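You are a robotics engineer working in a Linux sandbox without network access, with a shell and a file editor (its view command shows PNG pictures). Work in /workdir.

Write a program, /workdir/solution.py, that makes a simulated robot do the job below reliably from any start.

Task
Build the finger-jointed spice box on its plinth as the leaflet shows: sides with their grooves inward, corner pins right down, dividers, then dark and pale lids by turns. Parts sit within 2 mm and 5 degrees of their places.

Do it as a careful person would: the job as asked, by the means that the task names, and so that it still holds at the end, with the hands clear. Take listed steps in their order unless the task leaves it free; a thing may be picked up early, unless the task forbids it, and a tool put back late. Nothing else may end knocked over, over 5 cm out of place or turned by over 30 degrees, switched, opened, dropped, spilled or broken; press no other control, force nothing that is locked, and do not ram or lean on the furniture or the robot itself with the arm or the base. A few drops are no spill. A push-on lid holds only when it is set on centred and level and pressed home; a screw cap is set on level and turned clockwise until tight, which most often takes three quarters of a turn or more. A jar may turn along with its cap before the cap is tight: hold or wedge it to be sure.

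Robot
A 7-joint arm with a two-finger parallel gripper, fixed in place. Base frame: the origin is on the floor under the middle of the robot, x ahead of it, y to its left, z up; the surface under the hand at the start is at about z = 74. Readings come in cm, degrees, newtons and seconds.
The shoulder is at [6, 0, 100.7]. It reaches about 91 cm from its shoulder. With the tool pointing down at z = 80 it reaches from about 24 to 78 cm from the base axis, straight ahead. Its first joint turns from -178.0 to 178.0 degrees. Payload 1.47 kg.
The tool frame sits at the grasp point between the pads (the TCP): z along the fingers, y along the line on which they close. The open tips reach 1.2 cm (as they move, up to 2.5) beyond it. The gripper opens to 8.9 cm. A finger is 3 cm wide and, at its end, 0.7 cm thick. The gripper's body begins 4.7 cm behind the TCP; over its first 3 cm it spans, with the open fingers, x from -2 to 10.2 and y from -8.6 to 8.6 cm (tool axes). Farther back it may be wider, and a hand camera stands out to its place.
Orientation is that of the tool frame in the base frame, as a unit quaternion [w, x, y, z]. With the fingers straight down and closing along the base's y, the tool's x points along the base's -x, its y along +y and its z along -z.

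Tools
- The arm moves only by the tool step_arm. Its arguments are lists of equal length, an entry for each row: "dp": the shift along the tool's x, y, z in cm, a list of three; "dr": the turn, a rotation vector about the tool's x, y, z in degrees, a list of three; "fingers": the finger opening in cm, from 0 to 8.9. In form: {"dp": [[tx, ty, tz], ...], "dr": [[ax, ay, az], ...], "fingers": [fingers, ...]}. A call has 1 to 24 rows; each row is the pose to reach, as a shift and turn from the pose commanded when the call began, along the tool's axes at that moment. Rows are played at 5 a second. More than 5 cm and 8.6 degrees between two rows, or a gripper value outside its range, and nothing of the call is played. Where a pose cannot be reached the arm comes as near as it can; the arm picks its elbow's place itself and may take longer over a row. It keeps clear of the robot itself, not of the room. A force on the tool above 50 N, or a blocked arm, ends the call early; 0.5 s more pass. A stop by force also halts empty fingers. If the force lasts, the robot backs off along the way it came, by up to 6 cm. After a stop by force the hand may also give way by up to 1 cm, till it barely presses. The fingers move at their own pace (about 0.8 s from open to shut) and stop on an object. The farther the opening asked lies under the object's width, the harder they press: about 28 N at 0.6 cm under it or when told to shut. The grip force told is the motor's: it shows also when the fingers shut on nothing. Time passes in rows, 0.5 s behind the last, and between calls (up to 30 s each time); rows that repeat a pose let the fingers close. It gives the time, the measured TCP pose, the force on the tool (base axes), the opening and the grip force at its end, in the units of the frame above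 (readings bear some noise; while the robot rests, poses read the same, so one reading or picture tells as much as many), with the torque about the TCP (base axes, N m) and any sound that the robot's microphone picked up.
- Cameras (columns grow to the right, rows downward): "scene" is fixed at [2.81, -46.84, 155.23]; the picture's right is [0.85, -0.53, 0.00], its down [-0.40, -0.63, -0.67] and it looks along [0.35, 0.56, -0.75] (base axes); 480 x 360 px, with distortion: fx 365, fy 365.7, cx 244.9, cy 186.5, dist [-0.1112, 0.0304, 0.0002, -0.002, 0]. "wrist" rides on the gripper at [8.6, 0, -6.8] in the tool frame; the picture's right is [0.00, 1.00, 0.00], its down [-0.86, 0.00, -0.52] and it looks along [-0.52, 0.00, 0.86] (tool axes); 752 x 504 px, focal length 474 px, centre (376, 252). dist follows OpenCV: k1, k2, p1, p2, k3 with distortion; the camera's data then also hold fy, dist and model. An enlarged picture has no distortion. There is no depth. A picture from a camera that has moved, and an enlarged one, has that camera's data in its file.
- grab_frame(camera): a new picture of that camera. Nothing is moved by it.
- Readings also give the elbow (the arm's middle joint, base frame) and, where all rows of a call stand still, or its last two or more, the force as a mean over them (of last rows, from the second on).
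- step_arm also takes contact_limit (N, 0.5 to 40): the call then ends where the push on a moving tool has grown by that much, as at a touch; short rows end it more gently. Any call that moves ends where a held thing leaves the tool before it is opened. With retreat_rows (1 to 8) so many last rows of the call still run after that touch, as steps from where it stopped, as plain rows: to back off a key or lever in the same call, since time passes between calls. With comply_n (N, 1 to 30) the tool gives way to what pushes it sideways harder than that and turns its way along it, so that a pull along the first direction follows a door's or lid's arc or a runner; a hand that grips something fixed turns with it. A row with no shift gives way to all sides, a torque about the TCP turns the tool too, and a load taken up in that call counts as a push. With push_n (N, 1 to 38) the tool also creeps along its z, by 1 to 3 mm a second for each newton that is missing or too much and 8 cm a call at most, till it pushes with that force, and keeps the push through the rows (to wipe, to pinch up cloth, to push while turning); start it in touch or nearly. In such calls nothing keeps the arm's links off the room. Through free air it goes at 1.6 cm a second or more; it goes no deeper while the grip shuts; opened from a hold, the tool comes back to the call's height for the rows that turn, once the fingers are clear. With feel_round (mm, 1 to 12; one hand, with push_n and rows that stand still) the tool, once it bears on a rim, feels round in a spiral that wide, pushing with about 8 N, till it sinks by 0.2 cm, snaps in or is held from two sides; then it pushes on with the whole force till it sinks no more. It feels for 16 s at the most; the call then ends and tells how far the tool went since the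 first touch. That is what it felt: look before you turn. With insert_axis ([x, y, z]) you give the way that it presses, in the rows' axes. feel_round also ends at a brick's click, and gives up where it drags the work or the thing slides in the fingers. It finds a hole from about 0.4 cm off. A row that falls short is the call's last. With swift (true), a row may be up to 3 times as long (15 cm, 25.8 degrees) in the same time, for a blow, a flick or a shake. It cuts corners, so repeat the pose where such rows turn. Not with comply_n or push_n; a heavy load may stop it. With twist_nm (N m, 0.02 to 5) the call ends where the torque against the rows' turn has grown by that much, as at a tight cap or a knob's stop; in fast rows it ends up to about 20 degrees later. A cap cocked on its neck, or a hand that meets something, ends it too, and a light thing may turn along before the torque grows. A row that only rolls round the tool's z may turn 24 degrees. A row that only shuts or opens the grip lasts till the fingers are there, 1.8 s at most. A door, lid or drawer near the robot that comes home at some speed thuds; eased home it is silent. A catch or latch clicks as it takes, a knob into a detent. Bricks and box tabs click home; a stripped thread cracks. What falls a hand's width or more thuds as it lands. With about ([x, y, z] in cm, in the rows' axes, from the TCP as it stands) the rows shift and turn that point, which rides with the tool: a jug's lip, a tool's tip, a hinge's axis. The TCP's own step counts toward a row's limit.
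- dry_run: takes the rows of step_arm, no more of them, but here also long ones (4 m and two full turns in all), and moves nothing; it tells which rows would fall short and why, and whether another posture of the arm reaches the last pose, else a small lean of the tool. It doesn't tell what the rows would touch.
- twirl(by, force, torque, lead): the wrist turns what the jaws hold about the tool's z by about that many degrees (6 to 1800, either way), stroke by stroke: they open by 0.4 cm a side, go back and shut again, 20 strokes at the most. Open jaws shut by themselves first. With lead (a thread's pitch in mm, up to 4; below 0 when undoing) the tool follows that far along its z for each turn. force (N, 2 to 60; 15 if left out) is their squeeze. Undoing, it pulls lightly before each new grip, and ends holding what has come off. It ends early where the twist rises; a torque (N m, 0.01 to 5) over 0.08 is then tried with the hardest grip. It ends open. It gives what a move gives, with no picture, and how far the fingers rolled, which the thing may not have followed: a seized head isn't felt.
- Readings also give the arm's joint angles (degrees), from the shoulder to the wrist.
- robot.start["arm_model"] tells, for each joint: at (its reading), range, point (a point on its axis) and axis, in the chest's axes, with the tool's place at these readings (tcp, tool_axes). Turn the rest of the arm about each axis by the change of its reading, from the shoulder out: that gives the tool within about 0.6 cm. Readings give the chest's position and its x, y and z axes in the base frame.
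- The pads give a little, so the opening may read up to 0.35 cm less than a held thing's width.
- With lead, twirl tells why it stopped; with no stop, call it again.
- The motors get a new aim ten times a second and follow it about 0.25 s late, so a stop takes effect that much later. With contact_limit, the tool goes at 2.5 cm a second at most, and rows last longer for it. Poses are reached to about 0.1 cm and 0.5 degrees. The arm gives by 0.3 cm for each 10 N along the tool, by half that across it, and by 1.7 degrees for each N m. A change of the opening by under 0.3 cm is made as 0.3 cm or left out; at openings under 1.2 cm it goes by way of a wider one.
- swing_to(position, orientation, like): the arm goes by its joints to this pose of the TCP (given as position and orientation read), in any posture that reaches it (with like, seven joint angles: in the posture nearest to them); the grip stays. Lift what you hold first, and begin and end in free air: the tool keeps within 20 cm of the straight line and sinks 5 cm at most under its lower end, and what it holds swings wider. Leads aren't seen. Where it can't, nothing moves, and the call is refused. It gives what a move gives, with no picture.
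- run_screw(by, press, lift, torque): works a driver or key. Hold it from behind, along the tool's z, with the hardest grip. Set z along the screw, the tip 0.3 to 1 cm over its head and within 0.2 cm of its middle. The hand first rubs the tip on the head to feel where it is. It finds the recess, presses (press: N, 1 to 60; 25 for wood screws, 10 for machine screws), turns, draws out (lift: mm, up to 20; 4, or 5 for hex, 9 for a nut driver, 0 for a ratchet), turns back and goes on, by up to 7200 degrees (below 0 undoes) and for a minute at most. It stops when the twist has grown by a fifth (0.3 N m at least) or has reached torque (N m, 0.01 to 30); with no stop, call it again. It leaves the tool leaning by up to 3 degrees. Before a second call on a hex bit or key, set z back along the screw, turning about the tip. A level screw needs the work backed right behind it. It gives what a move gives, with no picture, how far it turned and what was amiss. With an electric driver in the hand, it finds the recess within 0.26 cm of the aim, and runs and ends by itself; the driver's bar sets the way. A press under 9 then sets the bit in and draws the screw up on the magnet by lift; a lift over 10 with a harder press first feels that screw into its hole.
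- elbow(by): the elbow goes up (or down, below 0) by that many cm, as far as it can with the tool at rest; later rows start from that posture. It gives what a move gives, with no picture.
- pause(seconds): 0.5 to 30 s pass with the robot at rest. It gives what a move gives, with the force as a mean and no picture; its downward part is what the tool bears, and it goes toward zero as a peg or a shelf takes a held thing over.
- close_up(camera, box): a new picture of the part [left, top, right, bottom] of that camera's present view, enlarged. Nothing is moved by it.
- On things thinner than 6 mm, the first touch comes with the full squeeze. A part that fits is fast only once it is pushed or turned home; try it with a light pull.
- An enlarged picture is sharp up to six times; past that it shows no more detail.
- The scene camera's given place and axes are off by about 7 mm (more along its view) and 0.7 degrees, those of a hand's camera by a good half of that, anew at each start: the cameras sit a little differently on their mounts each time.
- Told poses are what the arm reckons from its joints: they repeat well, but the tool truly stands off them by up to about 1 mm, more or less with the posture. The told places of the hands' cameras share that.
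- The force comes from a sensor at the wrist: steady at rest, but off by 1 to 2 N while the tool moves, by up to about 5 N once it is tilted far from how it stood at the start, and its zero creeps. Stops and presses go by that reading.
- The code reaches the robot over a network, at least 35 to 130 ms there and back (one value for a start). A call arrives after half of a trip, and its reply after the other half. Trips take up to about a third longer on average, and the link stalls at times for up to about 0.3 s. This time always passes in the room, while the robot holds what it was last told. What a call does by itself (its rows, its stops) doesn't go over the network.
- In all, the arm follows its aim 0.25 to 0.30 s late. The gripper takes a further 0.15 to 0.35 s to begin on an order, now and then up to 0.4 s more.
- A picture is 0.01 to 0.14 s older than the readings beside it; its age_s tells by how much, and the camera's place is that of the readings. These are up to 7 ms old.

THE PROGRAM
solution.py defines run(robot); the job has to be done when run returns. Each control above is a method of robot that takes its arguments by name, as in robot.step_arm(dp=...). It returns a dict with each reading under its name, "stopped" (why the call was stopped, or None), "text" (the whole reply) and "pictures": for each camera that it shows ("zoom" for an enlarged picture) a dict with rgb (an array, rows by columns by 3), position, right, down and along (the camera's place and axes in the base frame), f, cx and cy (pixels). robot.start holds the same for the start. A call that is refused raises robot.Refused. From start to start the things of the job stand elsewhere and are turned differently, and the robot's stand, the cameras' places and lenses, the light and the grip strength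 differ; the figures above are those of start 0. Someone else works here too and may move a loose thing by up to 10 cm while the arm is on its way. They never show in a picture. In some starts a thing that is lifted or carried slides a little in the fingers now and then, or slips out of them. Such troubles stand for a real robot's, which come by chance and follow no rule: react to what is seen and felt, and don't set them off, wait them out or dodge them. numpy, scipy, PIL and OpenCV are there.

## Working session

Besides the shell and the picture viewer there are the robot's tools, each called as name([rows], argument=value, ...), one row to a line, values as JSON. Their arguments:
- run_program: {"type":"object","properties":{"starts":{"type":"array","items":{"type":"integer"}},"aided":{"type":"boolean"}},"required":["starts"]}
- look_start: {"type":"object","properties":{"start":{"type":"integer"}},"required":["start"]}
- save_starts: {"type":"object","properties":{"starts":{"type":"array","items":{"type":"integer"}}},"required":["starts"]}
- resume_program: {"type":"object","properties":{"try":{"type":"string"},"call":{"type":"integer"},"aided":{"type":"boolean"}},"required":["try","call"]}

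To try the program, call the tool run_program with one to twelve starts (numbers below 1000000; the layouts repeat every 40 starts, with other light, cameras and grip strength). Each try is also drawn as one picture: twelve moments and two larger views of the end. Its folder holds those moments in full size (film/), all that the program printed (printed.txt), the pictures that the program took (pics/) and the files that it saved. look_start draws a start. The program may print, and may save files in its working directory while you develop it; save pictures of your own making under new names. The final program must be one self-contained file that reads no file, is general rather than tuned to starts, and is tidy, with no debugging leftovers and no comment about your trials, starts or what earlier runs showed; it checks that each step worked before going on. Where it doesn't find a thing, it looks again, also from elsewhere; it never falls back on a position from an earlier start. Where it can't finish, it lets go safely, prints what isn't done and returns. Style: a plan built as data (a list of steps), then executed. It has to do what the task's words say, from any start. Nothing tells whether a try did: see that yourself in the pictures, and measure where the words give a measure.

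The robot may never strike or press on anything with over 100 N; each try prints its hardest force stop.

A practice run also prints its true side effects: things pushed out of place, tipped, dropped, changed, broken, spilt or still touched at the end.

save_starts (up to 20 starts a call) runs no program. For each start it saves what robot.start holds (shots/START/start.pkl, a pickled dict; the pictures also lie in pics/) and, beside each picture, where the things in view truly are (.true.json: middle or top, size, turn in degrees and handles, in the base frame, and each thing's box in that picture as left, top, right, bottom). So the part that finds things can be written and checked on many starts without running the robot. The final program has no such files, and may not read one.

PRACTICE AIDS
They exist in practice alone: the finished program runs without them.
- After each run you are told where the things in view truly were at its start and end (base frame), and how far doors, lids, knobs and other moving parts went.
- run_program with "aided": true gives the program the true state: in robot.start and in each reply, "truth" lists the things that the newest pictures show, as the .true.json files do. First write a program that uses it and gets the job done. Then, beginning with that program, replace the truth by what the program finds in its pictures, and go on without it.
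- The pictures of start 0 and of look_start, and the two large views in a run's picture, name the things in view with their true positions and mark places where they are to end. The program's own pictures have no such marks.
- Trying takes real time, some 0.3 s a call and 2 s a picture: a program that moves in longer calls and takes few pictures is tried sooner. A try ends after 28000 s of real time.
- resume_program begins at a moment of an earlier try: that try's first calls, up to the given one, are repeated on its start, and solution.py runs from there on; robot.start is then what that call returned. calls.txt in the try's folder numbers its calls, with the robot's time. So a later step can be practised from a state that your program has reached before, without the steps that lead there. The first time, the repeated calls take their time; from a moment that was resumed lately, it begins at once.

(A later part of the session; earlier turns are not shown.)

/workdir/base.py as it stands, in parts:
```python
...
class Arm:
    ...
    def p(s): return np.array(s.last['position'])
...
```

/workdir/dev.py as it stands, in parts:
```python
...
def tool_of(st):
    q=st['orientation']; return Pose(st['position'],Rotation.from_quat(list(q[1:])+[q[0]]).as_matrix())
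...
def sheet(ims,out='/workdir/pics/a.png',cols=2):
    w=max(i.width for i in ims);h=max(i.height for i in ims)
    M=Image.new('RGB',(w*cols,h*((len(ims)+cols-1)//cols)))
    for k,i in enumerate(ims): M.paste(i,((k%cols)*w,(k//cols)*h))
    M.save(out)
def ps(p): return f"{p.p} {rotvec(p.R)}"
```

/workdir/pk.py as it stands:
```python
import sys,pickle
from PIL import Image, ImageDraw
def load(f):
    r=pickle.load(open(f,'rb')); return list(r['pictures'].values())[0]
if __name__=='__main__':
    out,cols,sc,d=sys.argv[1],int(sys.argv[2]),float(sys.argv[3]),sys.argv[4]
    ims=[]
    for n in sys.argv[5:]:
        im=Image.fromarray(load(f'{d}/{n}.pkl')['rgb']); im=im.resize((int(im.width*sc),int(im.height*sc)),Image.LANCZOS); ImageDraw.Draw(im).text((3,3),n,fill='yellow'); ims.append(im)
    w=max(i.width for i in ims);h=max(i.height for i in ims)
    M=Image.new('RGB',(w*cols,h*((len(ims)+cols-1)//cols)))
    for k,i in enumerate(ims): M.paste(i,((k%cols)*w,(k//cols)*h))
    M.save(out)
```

```bash
cd /workdir && ls && ls runs src && cat src/a_geom.py src/b_shapes.py
```

```text
base.py
dev.py
mont.py
pics
pk.py
prof.py
runs
shots
solution.py
src
start0
summ.py
t1.py
runs:
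002_start1
004_start3
005_start0
006_start1
007_start1
008_start11
008_start15
008_start16
008_start2
008_start23
008_start30

src:
a_geom.py
b_shapes.py
c_fit.py
"""Builds the finger-jointed spice box: sides, corner pins, dividers and lids.

Every part is found by fitting a model of its edges to pictures of the hand camera, measured
again in the fingers, put in by feel and checked by sight. Lengths are in cm, angles in degrees.
"""
import itertools
import math
from dataclasses import dataclass, field

import cv2
import numpy as np
from scipy import ndimage
from scipy.spatial.transform import Rotation

UP = np.array([0.0, 0.0, 1.0])


# ---------------------------------------------------------------- poses

def turn(rotvec):
    return Rotation.from_rotvec(rotvec, degrees=True).as_matrix()


def rotvec(matrix):
    return Rotation.from_matrix(matrix).as_rotvec(degrees=True)


def wrap(angle):
    return (angle + 180.0) % 360.0 - 180.0


def heading(vector):
    return math.degrees(math.atan2(vector[1], vector[0]))


def unit(v):
    return v / np.maximum(np.linalg.norm(v, axis=-1, keepdims=True), 1e-9)


class Pose:
    """A rigid frame: origin p, and axes in the columns of R."""

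    def __init__(self, p=(0, 0, 0), R=np.eye(3)):
        self.p, self.R = np.array(p, float), np.array(R, float)

    @classmethod
    def flat(cls, x, y, z, yaw=0.0):
        return cls((x, y, z), turn((0, 0, yaw)))

    def __matmul__(self, other):
        return Pose(self.p + self.R @ other.p, self.R @ other.R)

    def __call__(self, points):
        return np.asarray(points, float) @ self.R.T + self.p

    @property
    def inv(self):
        return Pose(-self.R.T @ self.p, self.R.T)

    @property
    def yaw(self):
        return heading(self.R[:, 0])

    def shifted(self, by):
        return Pose(self.p + by, self.R)

    def offset_from(self, other):
        """Shift and turn that lead from other to this pose, in other's axes."""
        step = other.inv @ self
        return step.p, rotvec(step.R)


# ---------------------------------------------------------------- what the things look like

COLOURS = {"mat": (75, 150, 145), "dark": (50, 50, 62), "walnut": (160, 120, 100), "pine": (240, 225, 195),
           "beech": (225, 160, 100), "brass": (150, 120, 25), "hand": (35, 35, 35)}
MATERIALS = list(COLOURS)
PALETTE = np.array(list(COLOURS.values()), float)
EDGE, HOLE, FLANK = range(3)
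CHAMFER = 0.06


def block(x, y, z):
    """A box from three ranges; a single number stands for a range about zero."""
    spans = [(-s / 2, s / 2) if np.isscalar(s) else s for s in (x, y, z)]
    return np.array(spans, float).T


class Shape:
    """Solid boxes, which hide things, and points along the edges, which are looked for in pictures.

    An edge point is a row of: place, direction, the normals of its two faces, radius, kind, material.
    """

    def __init__(self):
        self.boxes, self.box_material, self.edges = np.zeros((0, 2, 3)), np.zeros(0, int), np.zeros((0, 15))

    def _edges(self, place, along, a, b, radius, kind, material):
        columns = [np.broadcast_to(v, place.shape) for v in (place, along, a, b)]
        tail = np.broadcast_to([radius, kind, MATERIALS.index(material)], (len(place), 3))
        self.edges = np.vstack([self.edges, np.hstack(columns + [tail])])

    def solid(self, material, boxes):
        self.boxes = np.concatenate([self.boxes, boxes])
        self.box_material = np.append(self.box_material, [MATERIALS.index(material)] * len(boxes))
        return self

    def contains(self, points):
        inside = (points[:, None] > self.boxes[:, 0]) & (points[:, None] < self.boxes[:, 1])
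        return inside.all(2).any(1)

    def board(self, material, boxes, chamfer=CHAMFER, spacing=0.4):
        """Boxes that join to one piece, with the outer edges of that piece."""
        self.solid(material, boxes)
        axes = np.eye(3)
        for box, k, i, j in itertools.product(boxes, range(3), (0, 1), (0, 1)):
            u, v, length = (k + 1) % 3, (k + 2) % 3, box[1, k] - box[0, k]
            count = max(3, round(length / spacing))
            place = np.zeros((count, 3))
            place[:, k] = box[0, k] + length * (np.arange(count) + 1) / (count + 1)
            place[:, u], place[:, v] = box[i, u], box[j, v]
            a, b = axes[u] * (2 * i - 1), axes[v] * (2 * j - 1)
            covered = [self.contains(place + 0.01 * d) for d in (a + b, a - b, b - a)]
            self._edges(place[~np.any(covered, 0)], axes[k], a, b, chamfer, EDGE, material)
        return self

    def _ring(self, centre, radius, count):
        angle = np.arange(count) * 2 * np.pi / count
        out = np.column_stack([np.cos(angle), np.sin(angle), np.zeros(count)])
        return np.array(centre) + radius * out, np.cross(UP, out), out

    def holes(self, material, centres, radius):
        for centre in centres:
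            place, along, out = self._ring(centre, radius, 24)
            self._edges(place, along, UP, -out, 0.0, HOLE, material)
        return self

    def rod(self, material, radius, low, high, chamfer=0.0, rims=(1,)):
        """An upright cylinder on the shape's axis; rims tells which of its ends are free."""
        self.solid(material, [block(1.6 * radius, 1.6 * radius, (low, high))])
        z = np.arange(low + 0.2, high - 0.15, 0.15)
        for side in (-1, 1):
            self._edges(z[:, None] * UP, side * UP, UP, UP, radius, FLANK, material)
        for end in rims:
            place, along, out = self._ring((0, 0, high if end > 0 else low), radius, 32)
            self._edges(place, along, end * UP, out, chamfer, EDGE, material)
        return self


WALL, HEIGHT, PLY = 1.4, 6.0, 0.5            # thickness and height of a side, thickness of a divider
LENGTH, WIDTH, BAY = 24.3, 13.2, 5.5         # the box from outside, and the pitch of its bays
GROOVE, GROOVE_DEPTH, JOINT_DEPTH, BORE = 0.62, 0.4, 1.44, 0.362
FLOOR, LEDGE = 0.5, 2.3                      # the raised floor over the ledge, the ledge over the bench
CORNER = np.array([LENGTH - WALL, WIDTH - WALL]) / 2
CORNERS = [(sx * CORNER[0], sy * CORNER[1]) for sx in (1, -1) for sy in (1, -1)]
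CROSSINGS = (-BAY, 0.0, BAY)
PIN_LENGTH, PIN_HEAD = 8.5, 1.6
LID_TOP, LID_PLUG, KNOB_TOP = 1.3, 0.6, 3.3


def between(half, cuts):
    """The stretches of a length that remain between grooves or slots."""
    marks = [-half] + [c + s * GROOVE / 2 for c in cuts for s in (-1, 1)] + [half]
    return list(zip(marks[::2], marks[1::2]))


def side_shape(length, grooves, fingers):
    """x runs along a side, y points out of its grooved face, z up from its foot."""
    half, back = length / 2 - JOINT_DEPTH, WALL / 2 - GROOVE_DEPTH
    boxes = [block(2 * half, (-WALL / 2, back), (0, HEIGHT))]
    boxes += [block(span, (back, WALL / 2), (0, HEIGHT)) for span in between(half, grooves)]
    boxes += [block(span, WALL, z) for z in fingers for span in ((half, length / 2), (-length / 2, -half))]
    bores = [(s * (length - WALL) / 2, 0, fingers[-1][1]) for s in (-1, 1)]
    return Shape().board("pine", boxes).holes("pine", bores, BORE)


def divider_shape(length, height, slots, slotted, whole):
    boxes = [block(length, PLY, whole)] + [block(span, PLY, slotted) for span in between(length / 2, slots)]
    return Shape().board("beech", boxes, spacing=0.3)


def lid_shape(material):
    shape = Shape().board(material, [block(10.8, 5.4, (LID_PLUG, LID_TOP))], 0.08, 0.3)
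    shape.solid(material, [block(10.16, 4.76, (0, LID_PLUG))])
    return shape.rod("beech", 0.8, LID_TOP, KNOB_TOP, 0.15)


def plinth_shape():
    """The origin lies on the ledge that the sides stand on, x runs along the box."""
    shape = Shape().solid("dark", [block(29.5, 18.4, (-LEDGE, -1.1))])
    shape.board("walnut", [block(25.5, 14.4, (-1.1, 0))], spacing=0.5)
    shape.solid("walnut", [block(21.4, 10.3, (0, FLOOR))])
    return shape.holes("walnut", [(x, y, 0) for x, y in CORNERS], BORE)


def hand_shape(width):
    """The fingers at this opening, a little oversize, in the tool's frame."""
    tip = finger_tip(width) + 0.1
    tiers = ((3.2, 0.85, tip), (2.6, 1.7, tip - 0.7), (3.2, 3.0, tip - 3.6))
    return Shape().solid("hand", [block(across, sorted((s * width / 2, s * (width / 2 + thick))), (-4.7, end))
                                  for across, thick, end in tiers for s in (-1, 1)])


def finger_tip(width):
    return 2.55 - 1.35 * (max(width - 1.5, 0.0) / 7.4) ** 2


SHAPES = {
    "long side": side_shape(LENGTH, CROSSINGS, ((0, 1.16), (2.44, 3.56), (4.84, HEIGHT))),
    "short side": side_shape(WIDTH, (0.0,), ((1.24, 2.36), (3.64, 4.76))),
    "long divider": divider_shape(22.1, 4.7, CROSSINGS, (2.3, 4.7), (0, 2.3)),
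    "cross divider": divider_shape(11.0, 5.5, (0.0,), (0, 2.4), (2.4, 5.5)),
    "pin": Shape().rod("brass", 0.3, 0.45, PIN_LENGTH - PIN_HEAD, rims=()).rod("brass", 0.15, 0, 0.3, rims=(-1,))
                  .rod("brass", 0.55, PIN_LENGTH - PIN_HEAD, PIN_LENGTH, 0.15),
    "dark lid": lid_shape("walnut"),
    "pale lid": lid_shape("pine"),
    "plinth": plinth_shape(),
}


@dataclass(eq=False)
class Body:
    kind: str
    pose: Pose
    shape: Shape = None

    def __post_init__(self):
        self.shape = self.shape or SHAPES[self.kind]
```

```bash
cd /workdir && cat src/c_fit.py dev.py t1.py base.py
```

```text
# ---------------------------------------------------------------- fitting models to pictures

class View:
    """A picture of the hand camera, with the tool's pose and opening at that moment."""

    def __init__(self, picture, tool, width, mount):
        self.rgb = picture["rgb"]
        self.smooth = cv2.GaussianBlur(self.rgb.astype(np.float32), (0, 0), 0.7)
        self.f, self.centre = picture["f"], np.array([picture["cx"], picture["cy"]]) - 0.5
        axes = np.column_stack([picture[k] for k in ("right", "down", "along")])
        self.told = Pose(picture["position"], Rotation.from_matrix(axes).as_matrix())
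        self.tool, self.mount = tool, mount
        self.hand = Body("hand", tool, hand_shape(width))

    @property
    def camera(self):
        return self.told @ self.mount.pose

    def project(self, points):
        local = self.camera.inv(points)
        return self.centre + self.f * local[..., :2] / np.maximum(local[..., 2:], 0.1)

    def shows(self, pixels, margin=0):
        size = np.array(self.rgb.shape[1::-1])
        return ((pixels >= margin) & (pixels < size - 1 - margin)).all(-1)

    def colours(self, pixels):
        grid = pixels.reshape(-1, pixels.shape[-2], 2).astype(np.float32)
        found = cv2.remap(self.smooth, grid, None, cv2.INTER_LINEAR, borderMode=cv2.BORDER_REPLICATE)
        return found.reshape(pixels.shape[:-1] + (3,))


def cast(origin, targets, bodies):
    """For rays from origin through targets: the distance to the first body hit, and its material."""
    rays = unit(targets - origin)
    nearest, material = np.full(len(rays), np.inf), np.zeros(len(rays), int)
    for body in bodies:
        local = rays @ body.pose.R
        local[np.abs(local) < 1e-9] = 1e-9
        t = (body.shape.boxes - body.pose.inv(origin))[None] / local[:, None, None]
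        enter, leave = t.min(2).max(2), t.max(2).min(2)
        enter[(enter > leave) | (enter < 0)] = np.inf
        first = enter.min(1)
        closer = first < nearest
        nearest[closer], material[closer] = first[closer], body.shape.box_material[enter.argmin(1)[closer]]
    return nearest, material


@dataclass
class Outline:
    """The edge points of a body that one view shows, and where the picture has them."""
    body: Body
    view: View
    local: np.ndarray       # in the body's frame
    normal: np.ndarray      # in the picture, away from the body
    contrast: np.ndarray    # the change of colour to expect along the normal
    weight: np.ndarray
    seen: np.ndarray = None
    found: np.ndarray = None

    def pixels(self):
        return self.view.project(self.body.pose(self.local))

    def search(self, reach):
        """Looks for each edge within reach pixels along its normal."""
        steps = np.arange(-reach - 1.5, reach + 1.6, 0.5)
        start, along = self.pixels(), self.normal[:, ::-1] * (1, -1)
        lines = start[:, None] + steps[:, None] * self.normal[:, None]
        colours = sum(self.view.colours(lines + k * along[:, None]) for k in (-1, 0, 1)) / 3
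        profile = np.einsum("nsc,nc->ns", colours, self.contrast)
        slope, steps = (profile[:, 3:] - profile[:, :-3]) / 1.5, steps[:-3] + 0.75
        mid = slope[:, 1:-1]
        peaks = np.where((mid >= slope[:, :-2]) & (mid > slope[:, 2:]), mid, 0)
        best = (peaks * np.exp(-0.5 * (steps[1:-1] / reach) ** 2)).argmax(1)
        rows = np.arange(len(best))
        before, top, after = (slope[rows, best + k] for k in range(3))
        shift = steps[best + 1] + 0.25 * (before - after) / np.minimum(before - 2 * top + after, -1e-6)
        self.found = peaks[rows, best] > 3.0
        self.seen = start + np.where(self.found, shift, 0)[:, None] * self.normal

    def misses(self):
        return ((self.seen - self.pixels()) * self.normal).sum(1)


def outline(body, view, scene):
    """Works out which edges of a body show in a view, and against what."""
    e, eye = body.shape.edges, view.camera.p
    place, along, a, b = e[:, 0:3], e[:, 3:6], e[:, 6:9], e[:, 9:12]
    radius, kind, material = e[:, 12:13], e[:, 13], e[:, 14].astype(int)
    ray = unit(place - body.pose.inv(eye))
    face_a, face_b = -(ray * a).sum(1), -(ray * b).sum(1)
    crease = (face_a > 0) & (face_b > 0) & (kind != FLANK)
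    up = body.pose.R[2]
    top_a, top_b = (a @ up > 0.7) & (face_a > 0.2), (b @ up > 0.7) & (face_b > 0.2)
    keep = np.where(crease | (kind == HOLE), top_a | top_b, (face_a > 0) | (face_b > 0)) | (kind == FLANK)
    out = unit(np.cross(along, ray))
    away = np.where(crease[:, None], np.where(top_a[:, None], b, a), a + b)
    out[(kind != FLANK) & ((out * away).sum(1) < 0)] *= -1
    inset = np.where(((out * a).sum(1) < (out * b).sum(1))[:, None], a, b)
    inset = np.where(crease[:, None], (a + b) / 2, inset)
    local = np.where((kind == FLANK)[:, None], place + radius * out, place - radius * inset)
    keep &= np.linalg.norm(np.cross(along, ray), axis=1) > 0.25
    keep &= view.shows(view.project(body.pose(local)), 4)
    local, out, along, kind, material, crease = (v[keep] for v in (local, out, along, kind, material, crease))

    points, out = body.pose(local), out @ body.pose.R.T
    depth = np.linalg.norm(points - eye, axis=1)
    others = [other for other in scene if other is not body] + [view.hand]
    gap = out * (0.04 + 2.5 * depth[:, None] / view.f)
    behind, backdrop = cast(eye, points + gap, others + [body])
    hidden = cast(eye, points + 0.3 * gap, [body])[0] < depth - 0.6
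    for probe in (points + gap, points - gap):
        hidden |= cast(eye, probe, others)[0] < depth - 0.25
    alike = crease | (kind == HOLE) | (backdrop == material)
    contrast = np.where(alike[:, None], -np.ones(3), PALETTE[backdrop] - PALETTE[material])
    on_top = (top_a | top_b)[keep]
    weight = np.where(kind == HOLE, 1.0, np.where(alike, 0.3 * on_top, 1.0))
    pixels = view.project(points)
    tangent = unit(view.project(points + 0.01 * along @ body.pose.R.T) - pixels)
    normal = tangent[:, ::-1] * (1, -1)
    normal[((view.project(points + 0.01 * out) - pixels) * normal).sum(1) < 0] *= -1
    use = ~hidden & (weight > 0)
    return Outline(body, view, local[use], normal[use], unit(contrast[use]), weight[use])


def jacobian(line, frame):
    """How far the outline's points move along their normals as frame shifts and turns about itself."""
    camera, points = line.view.camera, line.body.pose(line.local)
    c = camera.inv(points)
    slope = np.column_stack([line.normal, -(line.normal * c[:, :2]).sum(1) / c[:, 2]]) * line.view.f / c[:, 2:]
    slope = slope @ camera.R.T @ frame.R
    return np.hstack([slope, np.radians(np.cross(frame.inv(points), slope))])


def fit(free, views, scene=(), reaches=(8, 5, 3, 2)):
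    """Moves the free bodies till their edges lie on those in the views.

    free maps a body (or the camera's mount) to how far it may be off along and about its own axes.
    Returns, for each body, the share of its edges that the pictures confirm.
    """
    bodies = list(free)
    scene = list(dict.fromkeys([b for b in bodies if b.kind != "mount"] + list(scene)))
    priors = [body.pose for body in bodies]
    stiffness = np.concatenate([1 / np.maximum(free[body], 1e-4) ** 2 for body in bodies])
    for reach in reaches:
        lines = [outline(body, view, scene) for body in bodies if body.kind != "mount" for view in views]
        lines = [line for line in lines if len(line.local)]
        for line in lines:
            line.search(reach)
        for scale in (reach / 2, reach / 3, reach / 4):
            strayed = np.concatenate([np.concatenate(b.pose.offset_from(p)) for b, p in zip(bodies, priors)])
            matrix, pull = np.diag(stiffness), -stiffness * strayed
            for line in lines:
                miss, rows = line.misses(), np.zeros((len(line.local), len(stiffness)))
                for k, body in enumerate(bodies):
                    if body is line.body:
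                        rows[:, 6 * k:6 * k + 6] = jacobian(line, body.pose)
                    elif body.kind == "mount":
                        rows[:, 6 * k:6 * k + 6] = -jacobian(line, line.view.camera)
                weight = line.weight * line.found / (1 + (miss / scale) ** 2) ** 2
                matrix += rows.T @ (rows * weight[:, None])
                pull += rows.T @ (weight * miss)
            for body, step in zip(bodies, np.linalg.solve(matrix, pull).reshape(-1, 6)):
                body.pose = body.pose @ Pose(step[:3], turn(step[3:]))
    support = {}
    for body in bodies:
        own = [line for line in lines if line.body is body]
        good = sum((line.weight * line.found * (np.abs(line.misses()) < 1.5)).sum() for line in own)
        support[body] = good / max(sum(line.weight.sum() for line in own), 12.0)
    return support
import pickle,glob,os,json,sys
exec(''.join(open(f).read() for f in sorted(glob.glob('/workdir/src/[a-d]_*.py'))))
from PIL import Image, ImageDraw
np.set_printoptions(precision=3,suppress=True,linewidth=170)
def tool_of(st):
    q=st['orientation']; return Pose(st['position'],Rotation.from_quat(list(q[1:])+[q[0]]).as_matrix())
def view_of(f,mount):
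    r=pickle.load(open(f,'rb')); st=r.get('state',r); p=r['pictures'].get('wrist') or r['pictures']['zoom']
    v=View(p,tool_of(st),st['width'],mount); v.truth=r.get('truth'); v.name=os.path.basename(f); return v
def draw(view,bodies,scene=(),sc=1.0,reach=2):
    im=Image.fromarray(view.rgb).resize((int(752*sc),int(504*sc)),Image.LANCZOS); d=ImageDraw.Draw(im)
    for b in bodies:
        l=outline(b,view,list(dict.fromkeys(list(bodies)+list(scene))))
        if not len(l.local): continue
        l.search(reach)
        for p,m,f,w in zip((l.pixels()+.5)*sc,l.misses(),l.found,l.weight):
            c=('lime' if w>.5 else 'cyan') if f and abs(m)<1.5 else 'red'
            d.rectangle([p[0]-.6,p[1]-.6,p[0]+.6,p[1]+.6],fill=c)
    d.text((3,3),getattr(view,'name',''),fill='yellow')
    return im
def sheet(ims,out='/workdir/pics/a.png',cols=2):
    w=max(i.width for i in ims);h=max(i.height for i in ims)
    M=Image.new('RGB',(w*cols,h*((len(ims)+cols-1)//cols)))
    for k,i in enumerate(ims): M.paste(i,((k%cols)*w,(k//cols)*h))
    M.save(out)
def ps(p): return f"{p.p} {rotvec(p.R)}"
from dev import *
import time
mount=Body('mount',Pose(),Shape())
V=[view_of(f'runs/006_start1/pl{i}.pkl',mount) for i in range(9)]
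for v in V: print(ps(v.tool.inv@v.told))
pl=Body('plinth',Pose.flat(46.8,20.3,76.3,90))
t=time.time()
print(fit({pl:(1,1,1,.1,.1,2),mount:(.3,.3,.3,.4,.4,.4)},V,reaches=(16,10,6,4,3,2,2)).values(),time.time()-t)
print(ps(pl.pose),ps(mount.pose))
for v in V:
    b=Body('plinth',pl.pose); s=fit({b:(1,1,1,0,0,2)},[v],reaches=(3,2,2)); l=outline(b,v,[]); l.search(2)
    print(v.name,*b.pose.offset_from(pl.pose),round(s[b],2),np.median(np.abs(l.misses())).round(2))
# per feature residuals
acc={}
for v in V:
    b=Body('plinth',pl.pose); fit({b:(1,1,0.01,0,0,2)},[v],reaches=(3,2,2)); l=outline(b,v,[]); l.search(3)
    d=np.linalg.norm(b.pose(l.local)-v.camera.p,axis=1); m=l.misses()*d/v.f
    for p,mm,f,w in zip(l.local,m,l.found,l.weight):
        if not f: continue
        if abs(p[0])<12 and abs(p[1])<6.5:
            q=np.abs(p[:2])-CORNER; k='hole '+('x' if abs(q[0])>abs(q[1]) else 'y')+('out' if q[np.abs(q).argmax()]>0 else 'in')
        else: k=('end' if abs(p[0])>12.6 else 'long')+(' top' if p[2]>-.3 else ' bottom')+str(w)
        acc.setdefault(k,[]).append(mm)
for k,a in sorted(acc.items()): print(k,len(a),np.median(a).round(3),np.std(a).round(3))
sheet([draw(V[i],[pl]) for i in (0,1,5,6)])
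import numpy as np, pickle, math, time
from scipy.spatial.transform import Rotation as Rot
def q2R(q): return Rot.from_quat([q[1],q[2],q[3],q[0]]).as_matrix()
def R2q(R):
    q=Rot.from_matrix(R).as_quat(); return [q[3],q[0],q[1],q[2]]
def down(yaw,pitch=0.0,roll=0.0):
    R=np.array([[-1,0,0],[0,1,0],[0,0,-1.]])
    return Rot.from_euler('ZYX',[yaw,-pitch,roll],degrees=True).as_matrix()@R
def unit(a): return np.array([math.cos(math.radians(a)),math.sin(math.radians(a)),0])
class Arm:
    def __init__(s,robot):
        s.r=robot; s.last=robot.start; s.f=min(robot.start['width'],8.9); s.cp=s.p; s.cR=s.R
        s.yaw=0.0; s.pitch=0.; s.roll=0.
    @property
    def p(s): return np.array(s.last['position'])
    @property
    def R(s): return q2R(s.last['orientation'])
    def rows(s,poses,**kw):
        for i in range(0,len(poses),24):
            c=poses[i:i+24]
            s.last=s.r.step_arm(dp=[list(s.cR.T@(p-s.cp)) for p,R,f in c],dr=[list(Rot.from_matrix(s.cR.T@R).as_rotvec(degrees=True)) for p,R,f in c],fingers=[f for p,R,f in c],**kw)
            s.cp,s.cR=c[-1][0],c[-1][1]
            if s.last['stopped']:
                print('STOP',s.last['text']); s.cp,s.cR=s.p,s.R; break
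            if 'out of reach' in s.last['text']: print(s.last['text']); s.cp,s.cR=s.p,s.R
        return s.last
    def go(s,p,yaw=None,pitch=0,roll=0,f=None,step=4.5,ang=8,hold=0,**kw):
        p=np.array(p,float); yaw=s.yaw if yaw is None else yaw
        if f is not None: s.f=f
        a0=np.array([s.yaw,s.pitch,s.roll]); a1=np.array([yaw,pitch,roll])
        n=max(1,math.ceil(np.linalg.norm(p-s.cp)/step),math.ceil(np.abs(a1-a0).sum()/ang))
        fr=[(i+1)/n for i in range(n)]+[1]*hold
        s.yaw,s.pitch,s.roll=a1
        r=s.rows([(s.cp+(p-s.cp)*t,down(*(a0+(a1-a0)*t)),s.f) for t in fr],**kw)
        print('go',p.round(2),a1.round(1),'err',(s.p-p).round(2),Rot.from_matrix(s.R@down(*a1).T).as_rotvec(degrees=True).round(2),'w',r['width'],r['grip_force'],'F',r['contact_force'],'q',r['joint angles'],'t',r['t'])
        return r
    def swing(s,p,yaw,pitch=0):
        phi=math.degrees(math.atan2(p[1],p[0]-6)); q7=(phi-yaw)%360-180
        s.last=s.r.swing_to(position=list(p),orientation=R2q(down(yaw,pitch)),like=[phi,0,0,110,0,70,q7])
        s.cp=np.array(p,float); s.cR=down(yaw,pitch); s.yaw,s.pitch,s.roll=yaw,pitch,0
        print('swing',s.last['text'])
    def grip(s,f):
        s.f=f; r=s.rows([(s.cp,s.cR,f)]); print('grip',f,r['width'],r['grip_force'],r['contact_force'],r['t']); return r
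    def pic(s,name,cam='wrist',box=None):
        r=s.r.grab_frame(camera=cam) if box is None else s.r.close_up(camera=cam,box=[float(b) for b in box])
        r['state']={k:v for k,v in s.last.items() if k!='pictures'}
        pickle.dump(r,open(name+'.pkl','wb'))
        return r
    def zoom(s,name,cam,P,z):
        c=s.r.start['pictures'][cam] if cam=='scene' else None
        if c is None:
            o=s.p+s.R@[8.6,0,-6.8]; Rc=np.array([s.R@[0,1,0],s.R@[-.856,0,-.517],s.R@[-.517,0,.856]]); f,cx,cy,W,H=473.6,376,252,752,504
        else:
            o=c['position'];Rc=np.array([c['right'],c['down'],c['along']]); f,cx,cy,W,H=c['f'],c['cx'],c['cy'],480,360
        v=Rc@(np.array(P)-o); u=np.array([cx+f*v[0]/v[2],cy+f*v[1]/v[2]]); h=np.array([W,H])/z/2
        u=np.clip(u,h,np.array([W,H])-h)
        return s.pic(name,cam,[*(u-h),*(u+h)])
```

```bash
cd /workdir && cat pk.py solution.py | tail -70; ls runs/008_start2; python3 pk.py pics/a.png 3 0.7 runs/008_start2 sv0 sv1 sv2 sv3 rack mid right cross hand
```

```text
    def R(s): return q2R(s.last['orientation'])
    def rows(s,poses,**kw):
        for i in range(0,len(poses),24):
            c=poses[i:i+24]
            s.last=s.r.step_arm(dp=[list(s.cR.T@(p-s.cp)) for p,R,f in c],dr=[list(Rot.from_matrix(s.cR.T@R).as_rotvec(degrees=True)) for p,R,f in c],fingers=[f for p,R,f in c],**kw)
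            s.cp,s.cR=c[-1][0],c[-1][1]
            if s.last['stopped']:
                print('STOP',s.last['text']); s.cp,s.cR=s.p,s.R; break
            if 'out of reach' in s.last['text']: print(s.last['text']); s.cp,s.cR=s.p,s.R
        return s.last
    def go(s,p,yaw=None,pitch=0,roll=0,f=None,step=4.5,ang=8,hold=0,**kw):
        p=np.array(p,float); yaw=s.yaw if yaw is None else yaw
        if f is not None: s.f=f
        a0=np.array([s.yaw,s.pitch,s.roll]); a1=np.array([yaw,pitch,roll])
        n=max(1,math.ceil(np.linalg.norm(p-s.cp)/step),math.ceil(np.abs(a1-a0).sum()/ang))
        fr=[(i+1)/n for i in range(n)]+[1]*hold
        s.yaw,s.pitch,s.roll=a1
        r=s.rows([(s.cp+(p-s.cp)*t,down(*(a0+(a1-a0)*t)),s.f) for t in fr],**kw)
        print('go',p.round(2),a1.round(1),'err',(s.p-p).round(2),Rot.from_matrix(s.R@down(*a1).T).as_rotvec(degrees=True).round(2),'w',r['width'],r['grip_force'],'F',r['contact_force'],'q',r['joint angles'],'t',r['t'])
        return r
    def swing(s,p,yaw,pitch=0):
        phi=math.degrees(math.atan2(p[1],p[0]-6)); q7=(phi-yaw)%360-180
        s.last=s.r.swing_to(position=list(p),orientation=R2q(down(yaw,pitch)),like=[phi,0,0,110,0,70,q7])
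        s.cp=np.array(p,float); s.cR=down(yaw,pitch); s.yaw,s.pitch,s.roll=yaw,pitch,0
        print('swing',s.last['text'])
    def grip(s,f):
        s.f=f; r=s.rows([(s.cp,s.cR,f)]); print('grip',f,r['width'],r['grip_force'],r['contact_force'],r['t']); return r
    def pic(s,name,cam='wrist',box=None):
        r=s.r.grab_frame(camera=cam) if box is None else s.r.close_up(camera=cam,box=[float(b) for b in box])
        r['state']={k:v for k,v in s.last.items() if k!='pictures'}
        pickle.dump(r,open(name+'.pkl','wb'))
        return r
    def zoom(s,name,cam,P,z):
        c=s.r.start['pictures'][cam] if cam=='scene' else None
        if c is None:
            o=s.p+s.R@[8.6,0,-6.8]; Rc=np.array([s.R@[0,1,0],s.R@[-.856,0,-.517],s.R@[-.517,0,.856]]); f,cx,cy,W,H=473.6,376,252,752,504
        else:
            o=c['position'];Rc=np.array([c['right'],c['down'],c['along']]); f,cx,cy,W,H=c['f'],c['cx'],c['cy'],480,360
        v=Rc@(np.array(P)-o); u=np.array([cx+f*v[0]/v[2],cy+f*v[1]/v[2]]); h=np.array([W,H])/z/2
        u=np.clip(u,h,np.array([W,H])-h)
        return s.pic(name,cam,[*(u-h),*(u+h)])
def run(robot):
    a=Arm(robot)
    import io,contextlib
    T=robot.start['truth']
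    def th(n): return [t for t in T if n in t['name']]
    a.go(a.p*[1,1,0]+[0,0,112],0)
    def view(name,at,yaw,pitch,d,swing=False):
        R=down(yaw,pitch); p=np.array(at)-d*(R@[-.517,0,.856])-R@[8.64,0,-6.66]
        if swing: a.swing(p,yaw,pitch)
        a.go(p,yaw,pitch,hold=2); r=a.pic(name)
        for t in r['truth']:
            if t['name'] in ('walnut plinth','leaflet') or 'board' in t['name'] or 'block' in t['name']: seen[t['name']]=t
    seen={}
    for i,phi in enumerate([-30,5,40,75]):
        view('sv%d'%i,np.array([6,0,74])+46*unit(phi),phi+180,-31,48,i==0)
    sides=th('finger'); b=sides[0]['yaw']; beta=0 if b<112 else 45
    pl=np.mean([t['centre'] for t in sides],0)*.5+np.mean([t['centre'] for t in th('cross')],0)*.5
    rack=np.array(sides[0]['centre'])
    view('rack',rack,beta+180,-31,36)
    view('mid',pl+12*unit(beta),beta+180,-36,46)
    view('right',np.mean([t['centre'] for t in th('cross')+th('lid')],0)+[0,0,0],beta+180,-31,46)
    view('cross',np.array(th('cross')[1]['centre'])-7*unit(beta+90),beta+180,-25,32)
    print(seen)
    a.go(pl+[0,0,20],beta+180)
    for k in range(3):
        a.go(pl+[k%2*.5,0,20-k],beta+180)
        for j in range(3): a.last=robot.pause(seconds=.5); print('   ',a.last['position'],a.last['orientation'])
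        c=a.pic('set%d'%k)['pictures']['wrist']; print('N',(a.R.T@(c['position']-a.p)).round(3),(a.R.T@c['along']).round(4),(a.R.T@c['right']).round(4))
    a.zoom('hand','scene',a.p+[0,0,10],3)
calls.txt
cross.pkl
film
film.png
hand.pkl
mid.pkl
pics
printed.txt
rack.pkl
right.pkl
set0.pkl
set1.pkl
set2.pkl
solution.py
sv0.pkl
sv1.pkl
sv2.pkl
sv3.pkl
```

View /workdir/pics/a.png

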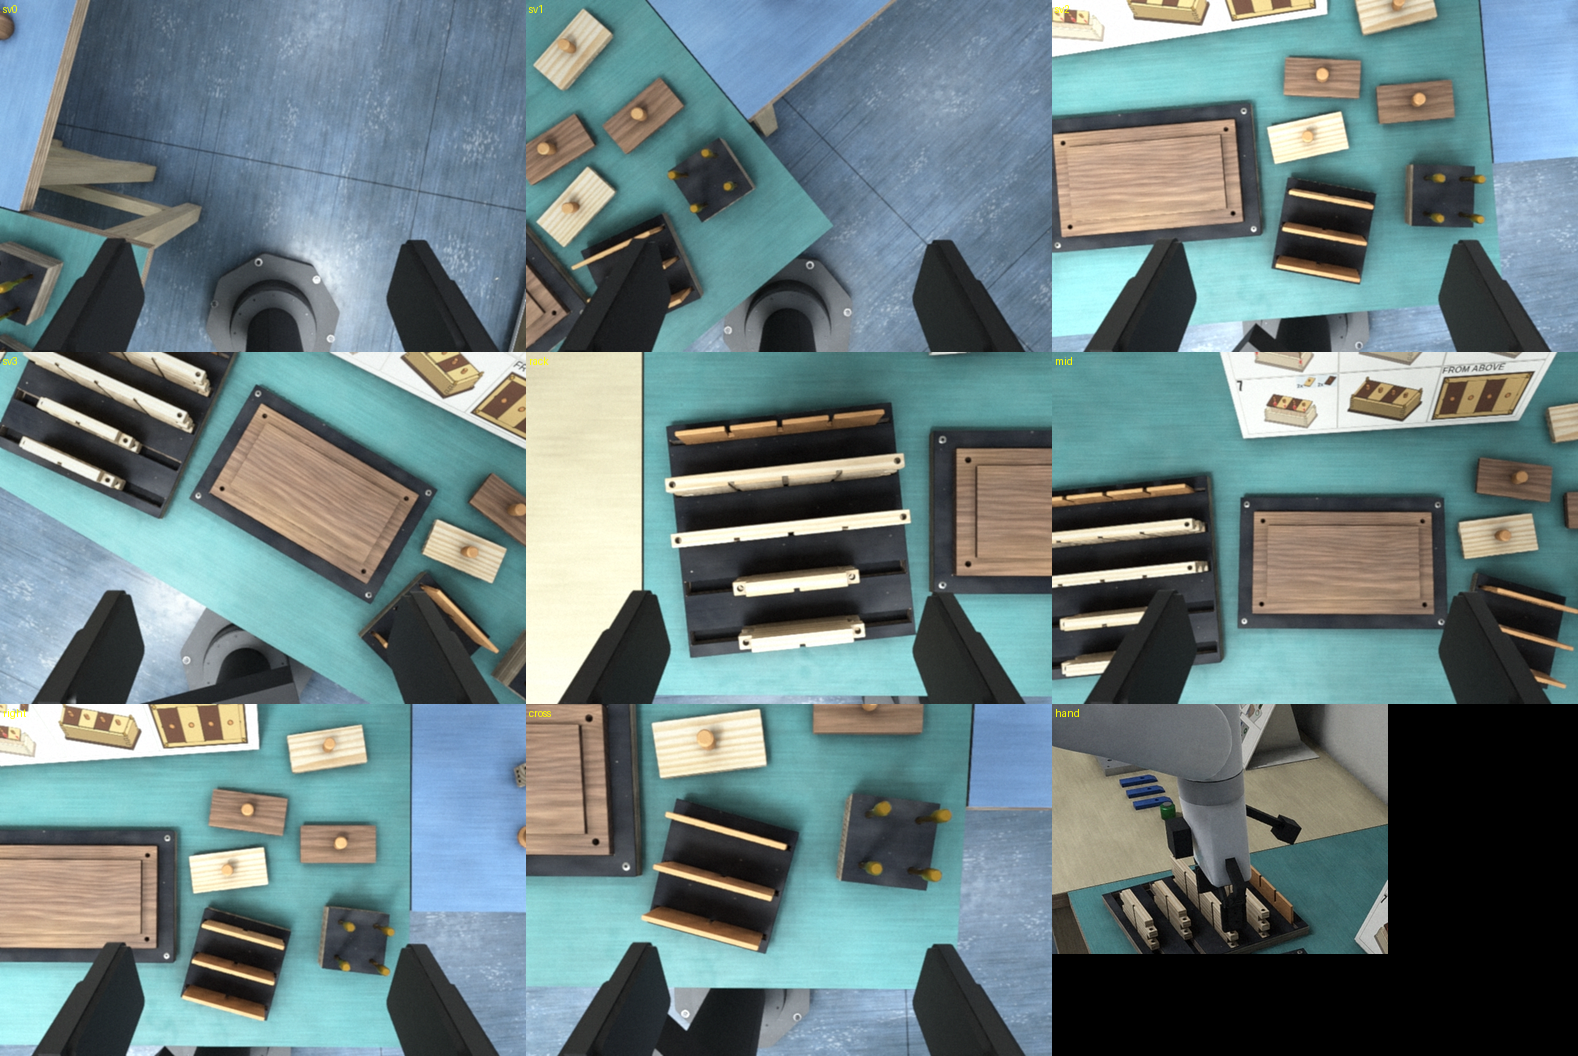

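View /workdir/start0/pics/000_scene.png

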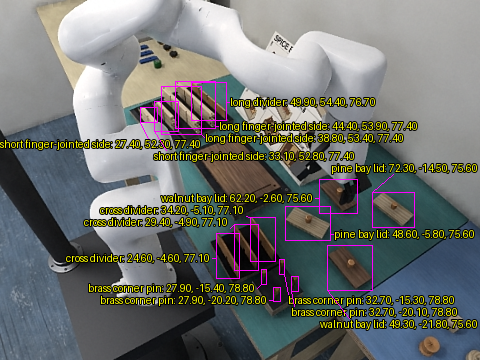

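```bash
cd /workdir && python3 - <<'E'
from dev import *
ims=[]
for s in (2,11,15,16,23,30):
    r=pickle.load(open(f'runs/008_start{s}/hand.pkl','rb')); p=r['pictures']['zoom']; st=r['state']; T=tool_of(st)
    im=Image.fromarray(p['rgb']); print(im.size,p['f'],ps(T))
    im=im.resize((int(im.width*1.2),int(im.height*1.2))); d=ImageDraw.Draw(im)
    Rc=np.array([p['right'],p['down'],p['along']])
    def pr(P):
        v=Rc@(T(P)-p['position']); return tuple(1.2*np.array([p['cx']+p['f']*v[0]/v[2],p['cy']+p['f']*v[1]/v[2]]))
    for z in (0,-5,-10,-15,-20):
        d.line([pr((-10,0,z)),pr((10,0,z))],fill='red')
        for x in (-10,-5,0,5,10):
            u=pr((x,0,z)); d.ellipse([u[0]-2,u[1]-2,u[0]+2,u[1]+2],fill='yellow' if x>0 else 'lime')
    ims.append(im)
sheet(ims,cols=3)
E
```

```text
(480, 358) 1088.6 [18.2  44.95 95.25] [166.112  69.033   0.18 ]
(480, 358) 1310.2 [38.7  33.18 95.22] [179.885  -0.36    0.   ]
(480, 358) 928.6 [35.38 13.7  95.26] [-179.885    0.18    -0.18 ]
(480, 358) 1310.2 [47.26 23.52 95.27] [-179.885   -0.18    -0.18 ]
(480, 358) 1042.9 [34.52  9.01 95.29] [179.999  -0.18    0.54 ]
(480, 358) 1265.3 [39.35 13.39 95.22] [180.    -0.18  -0.36]
```

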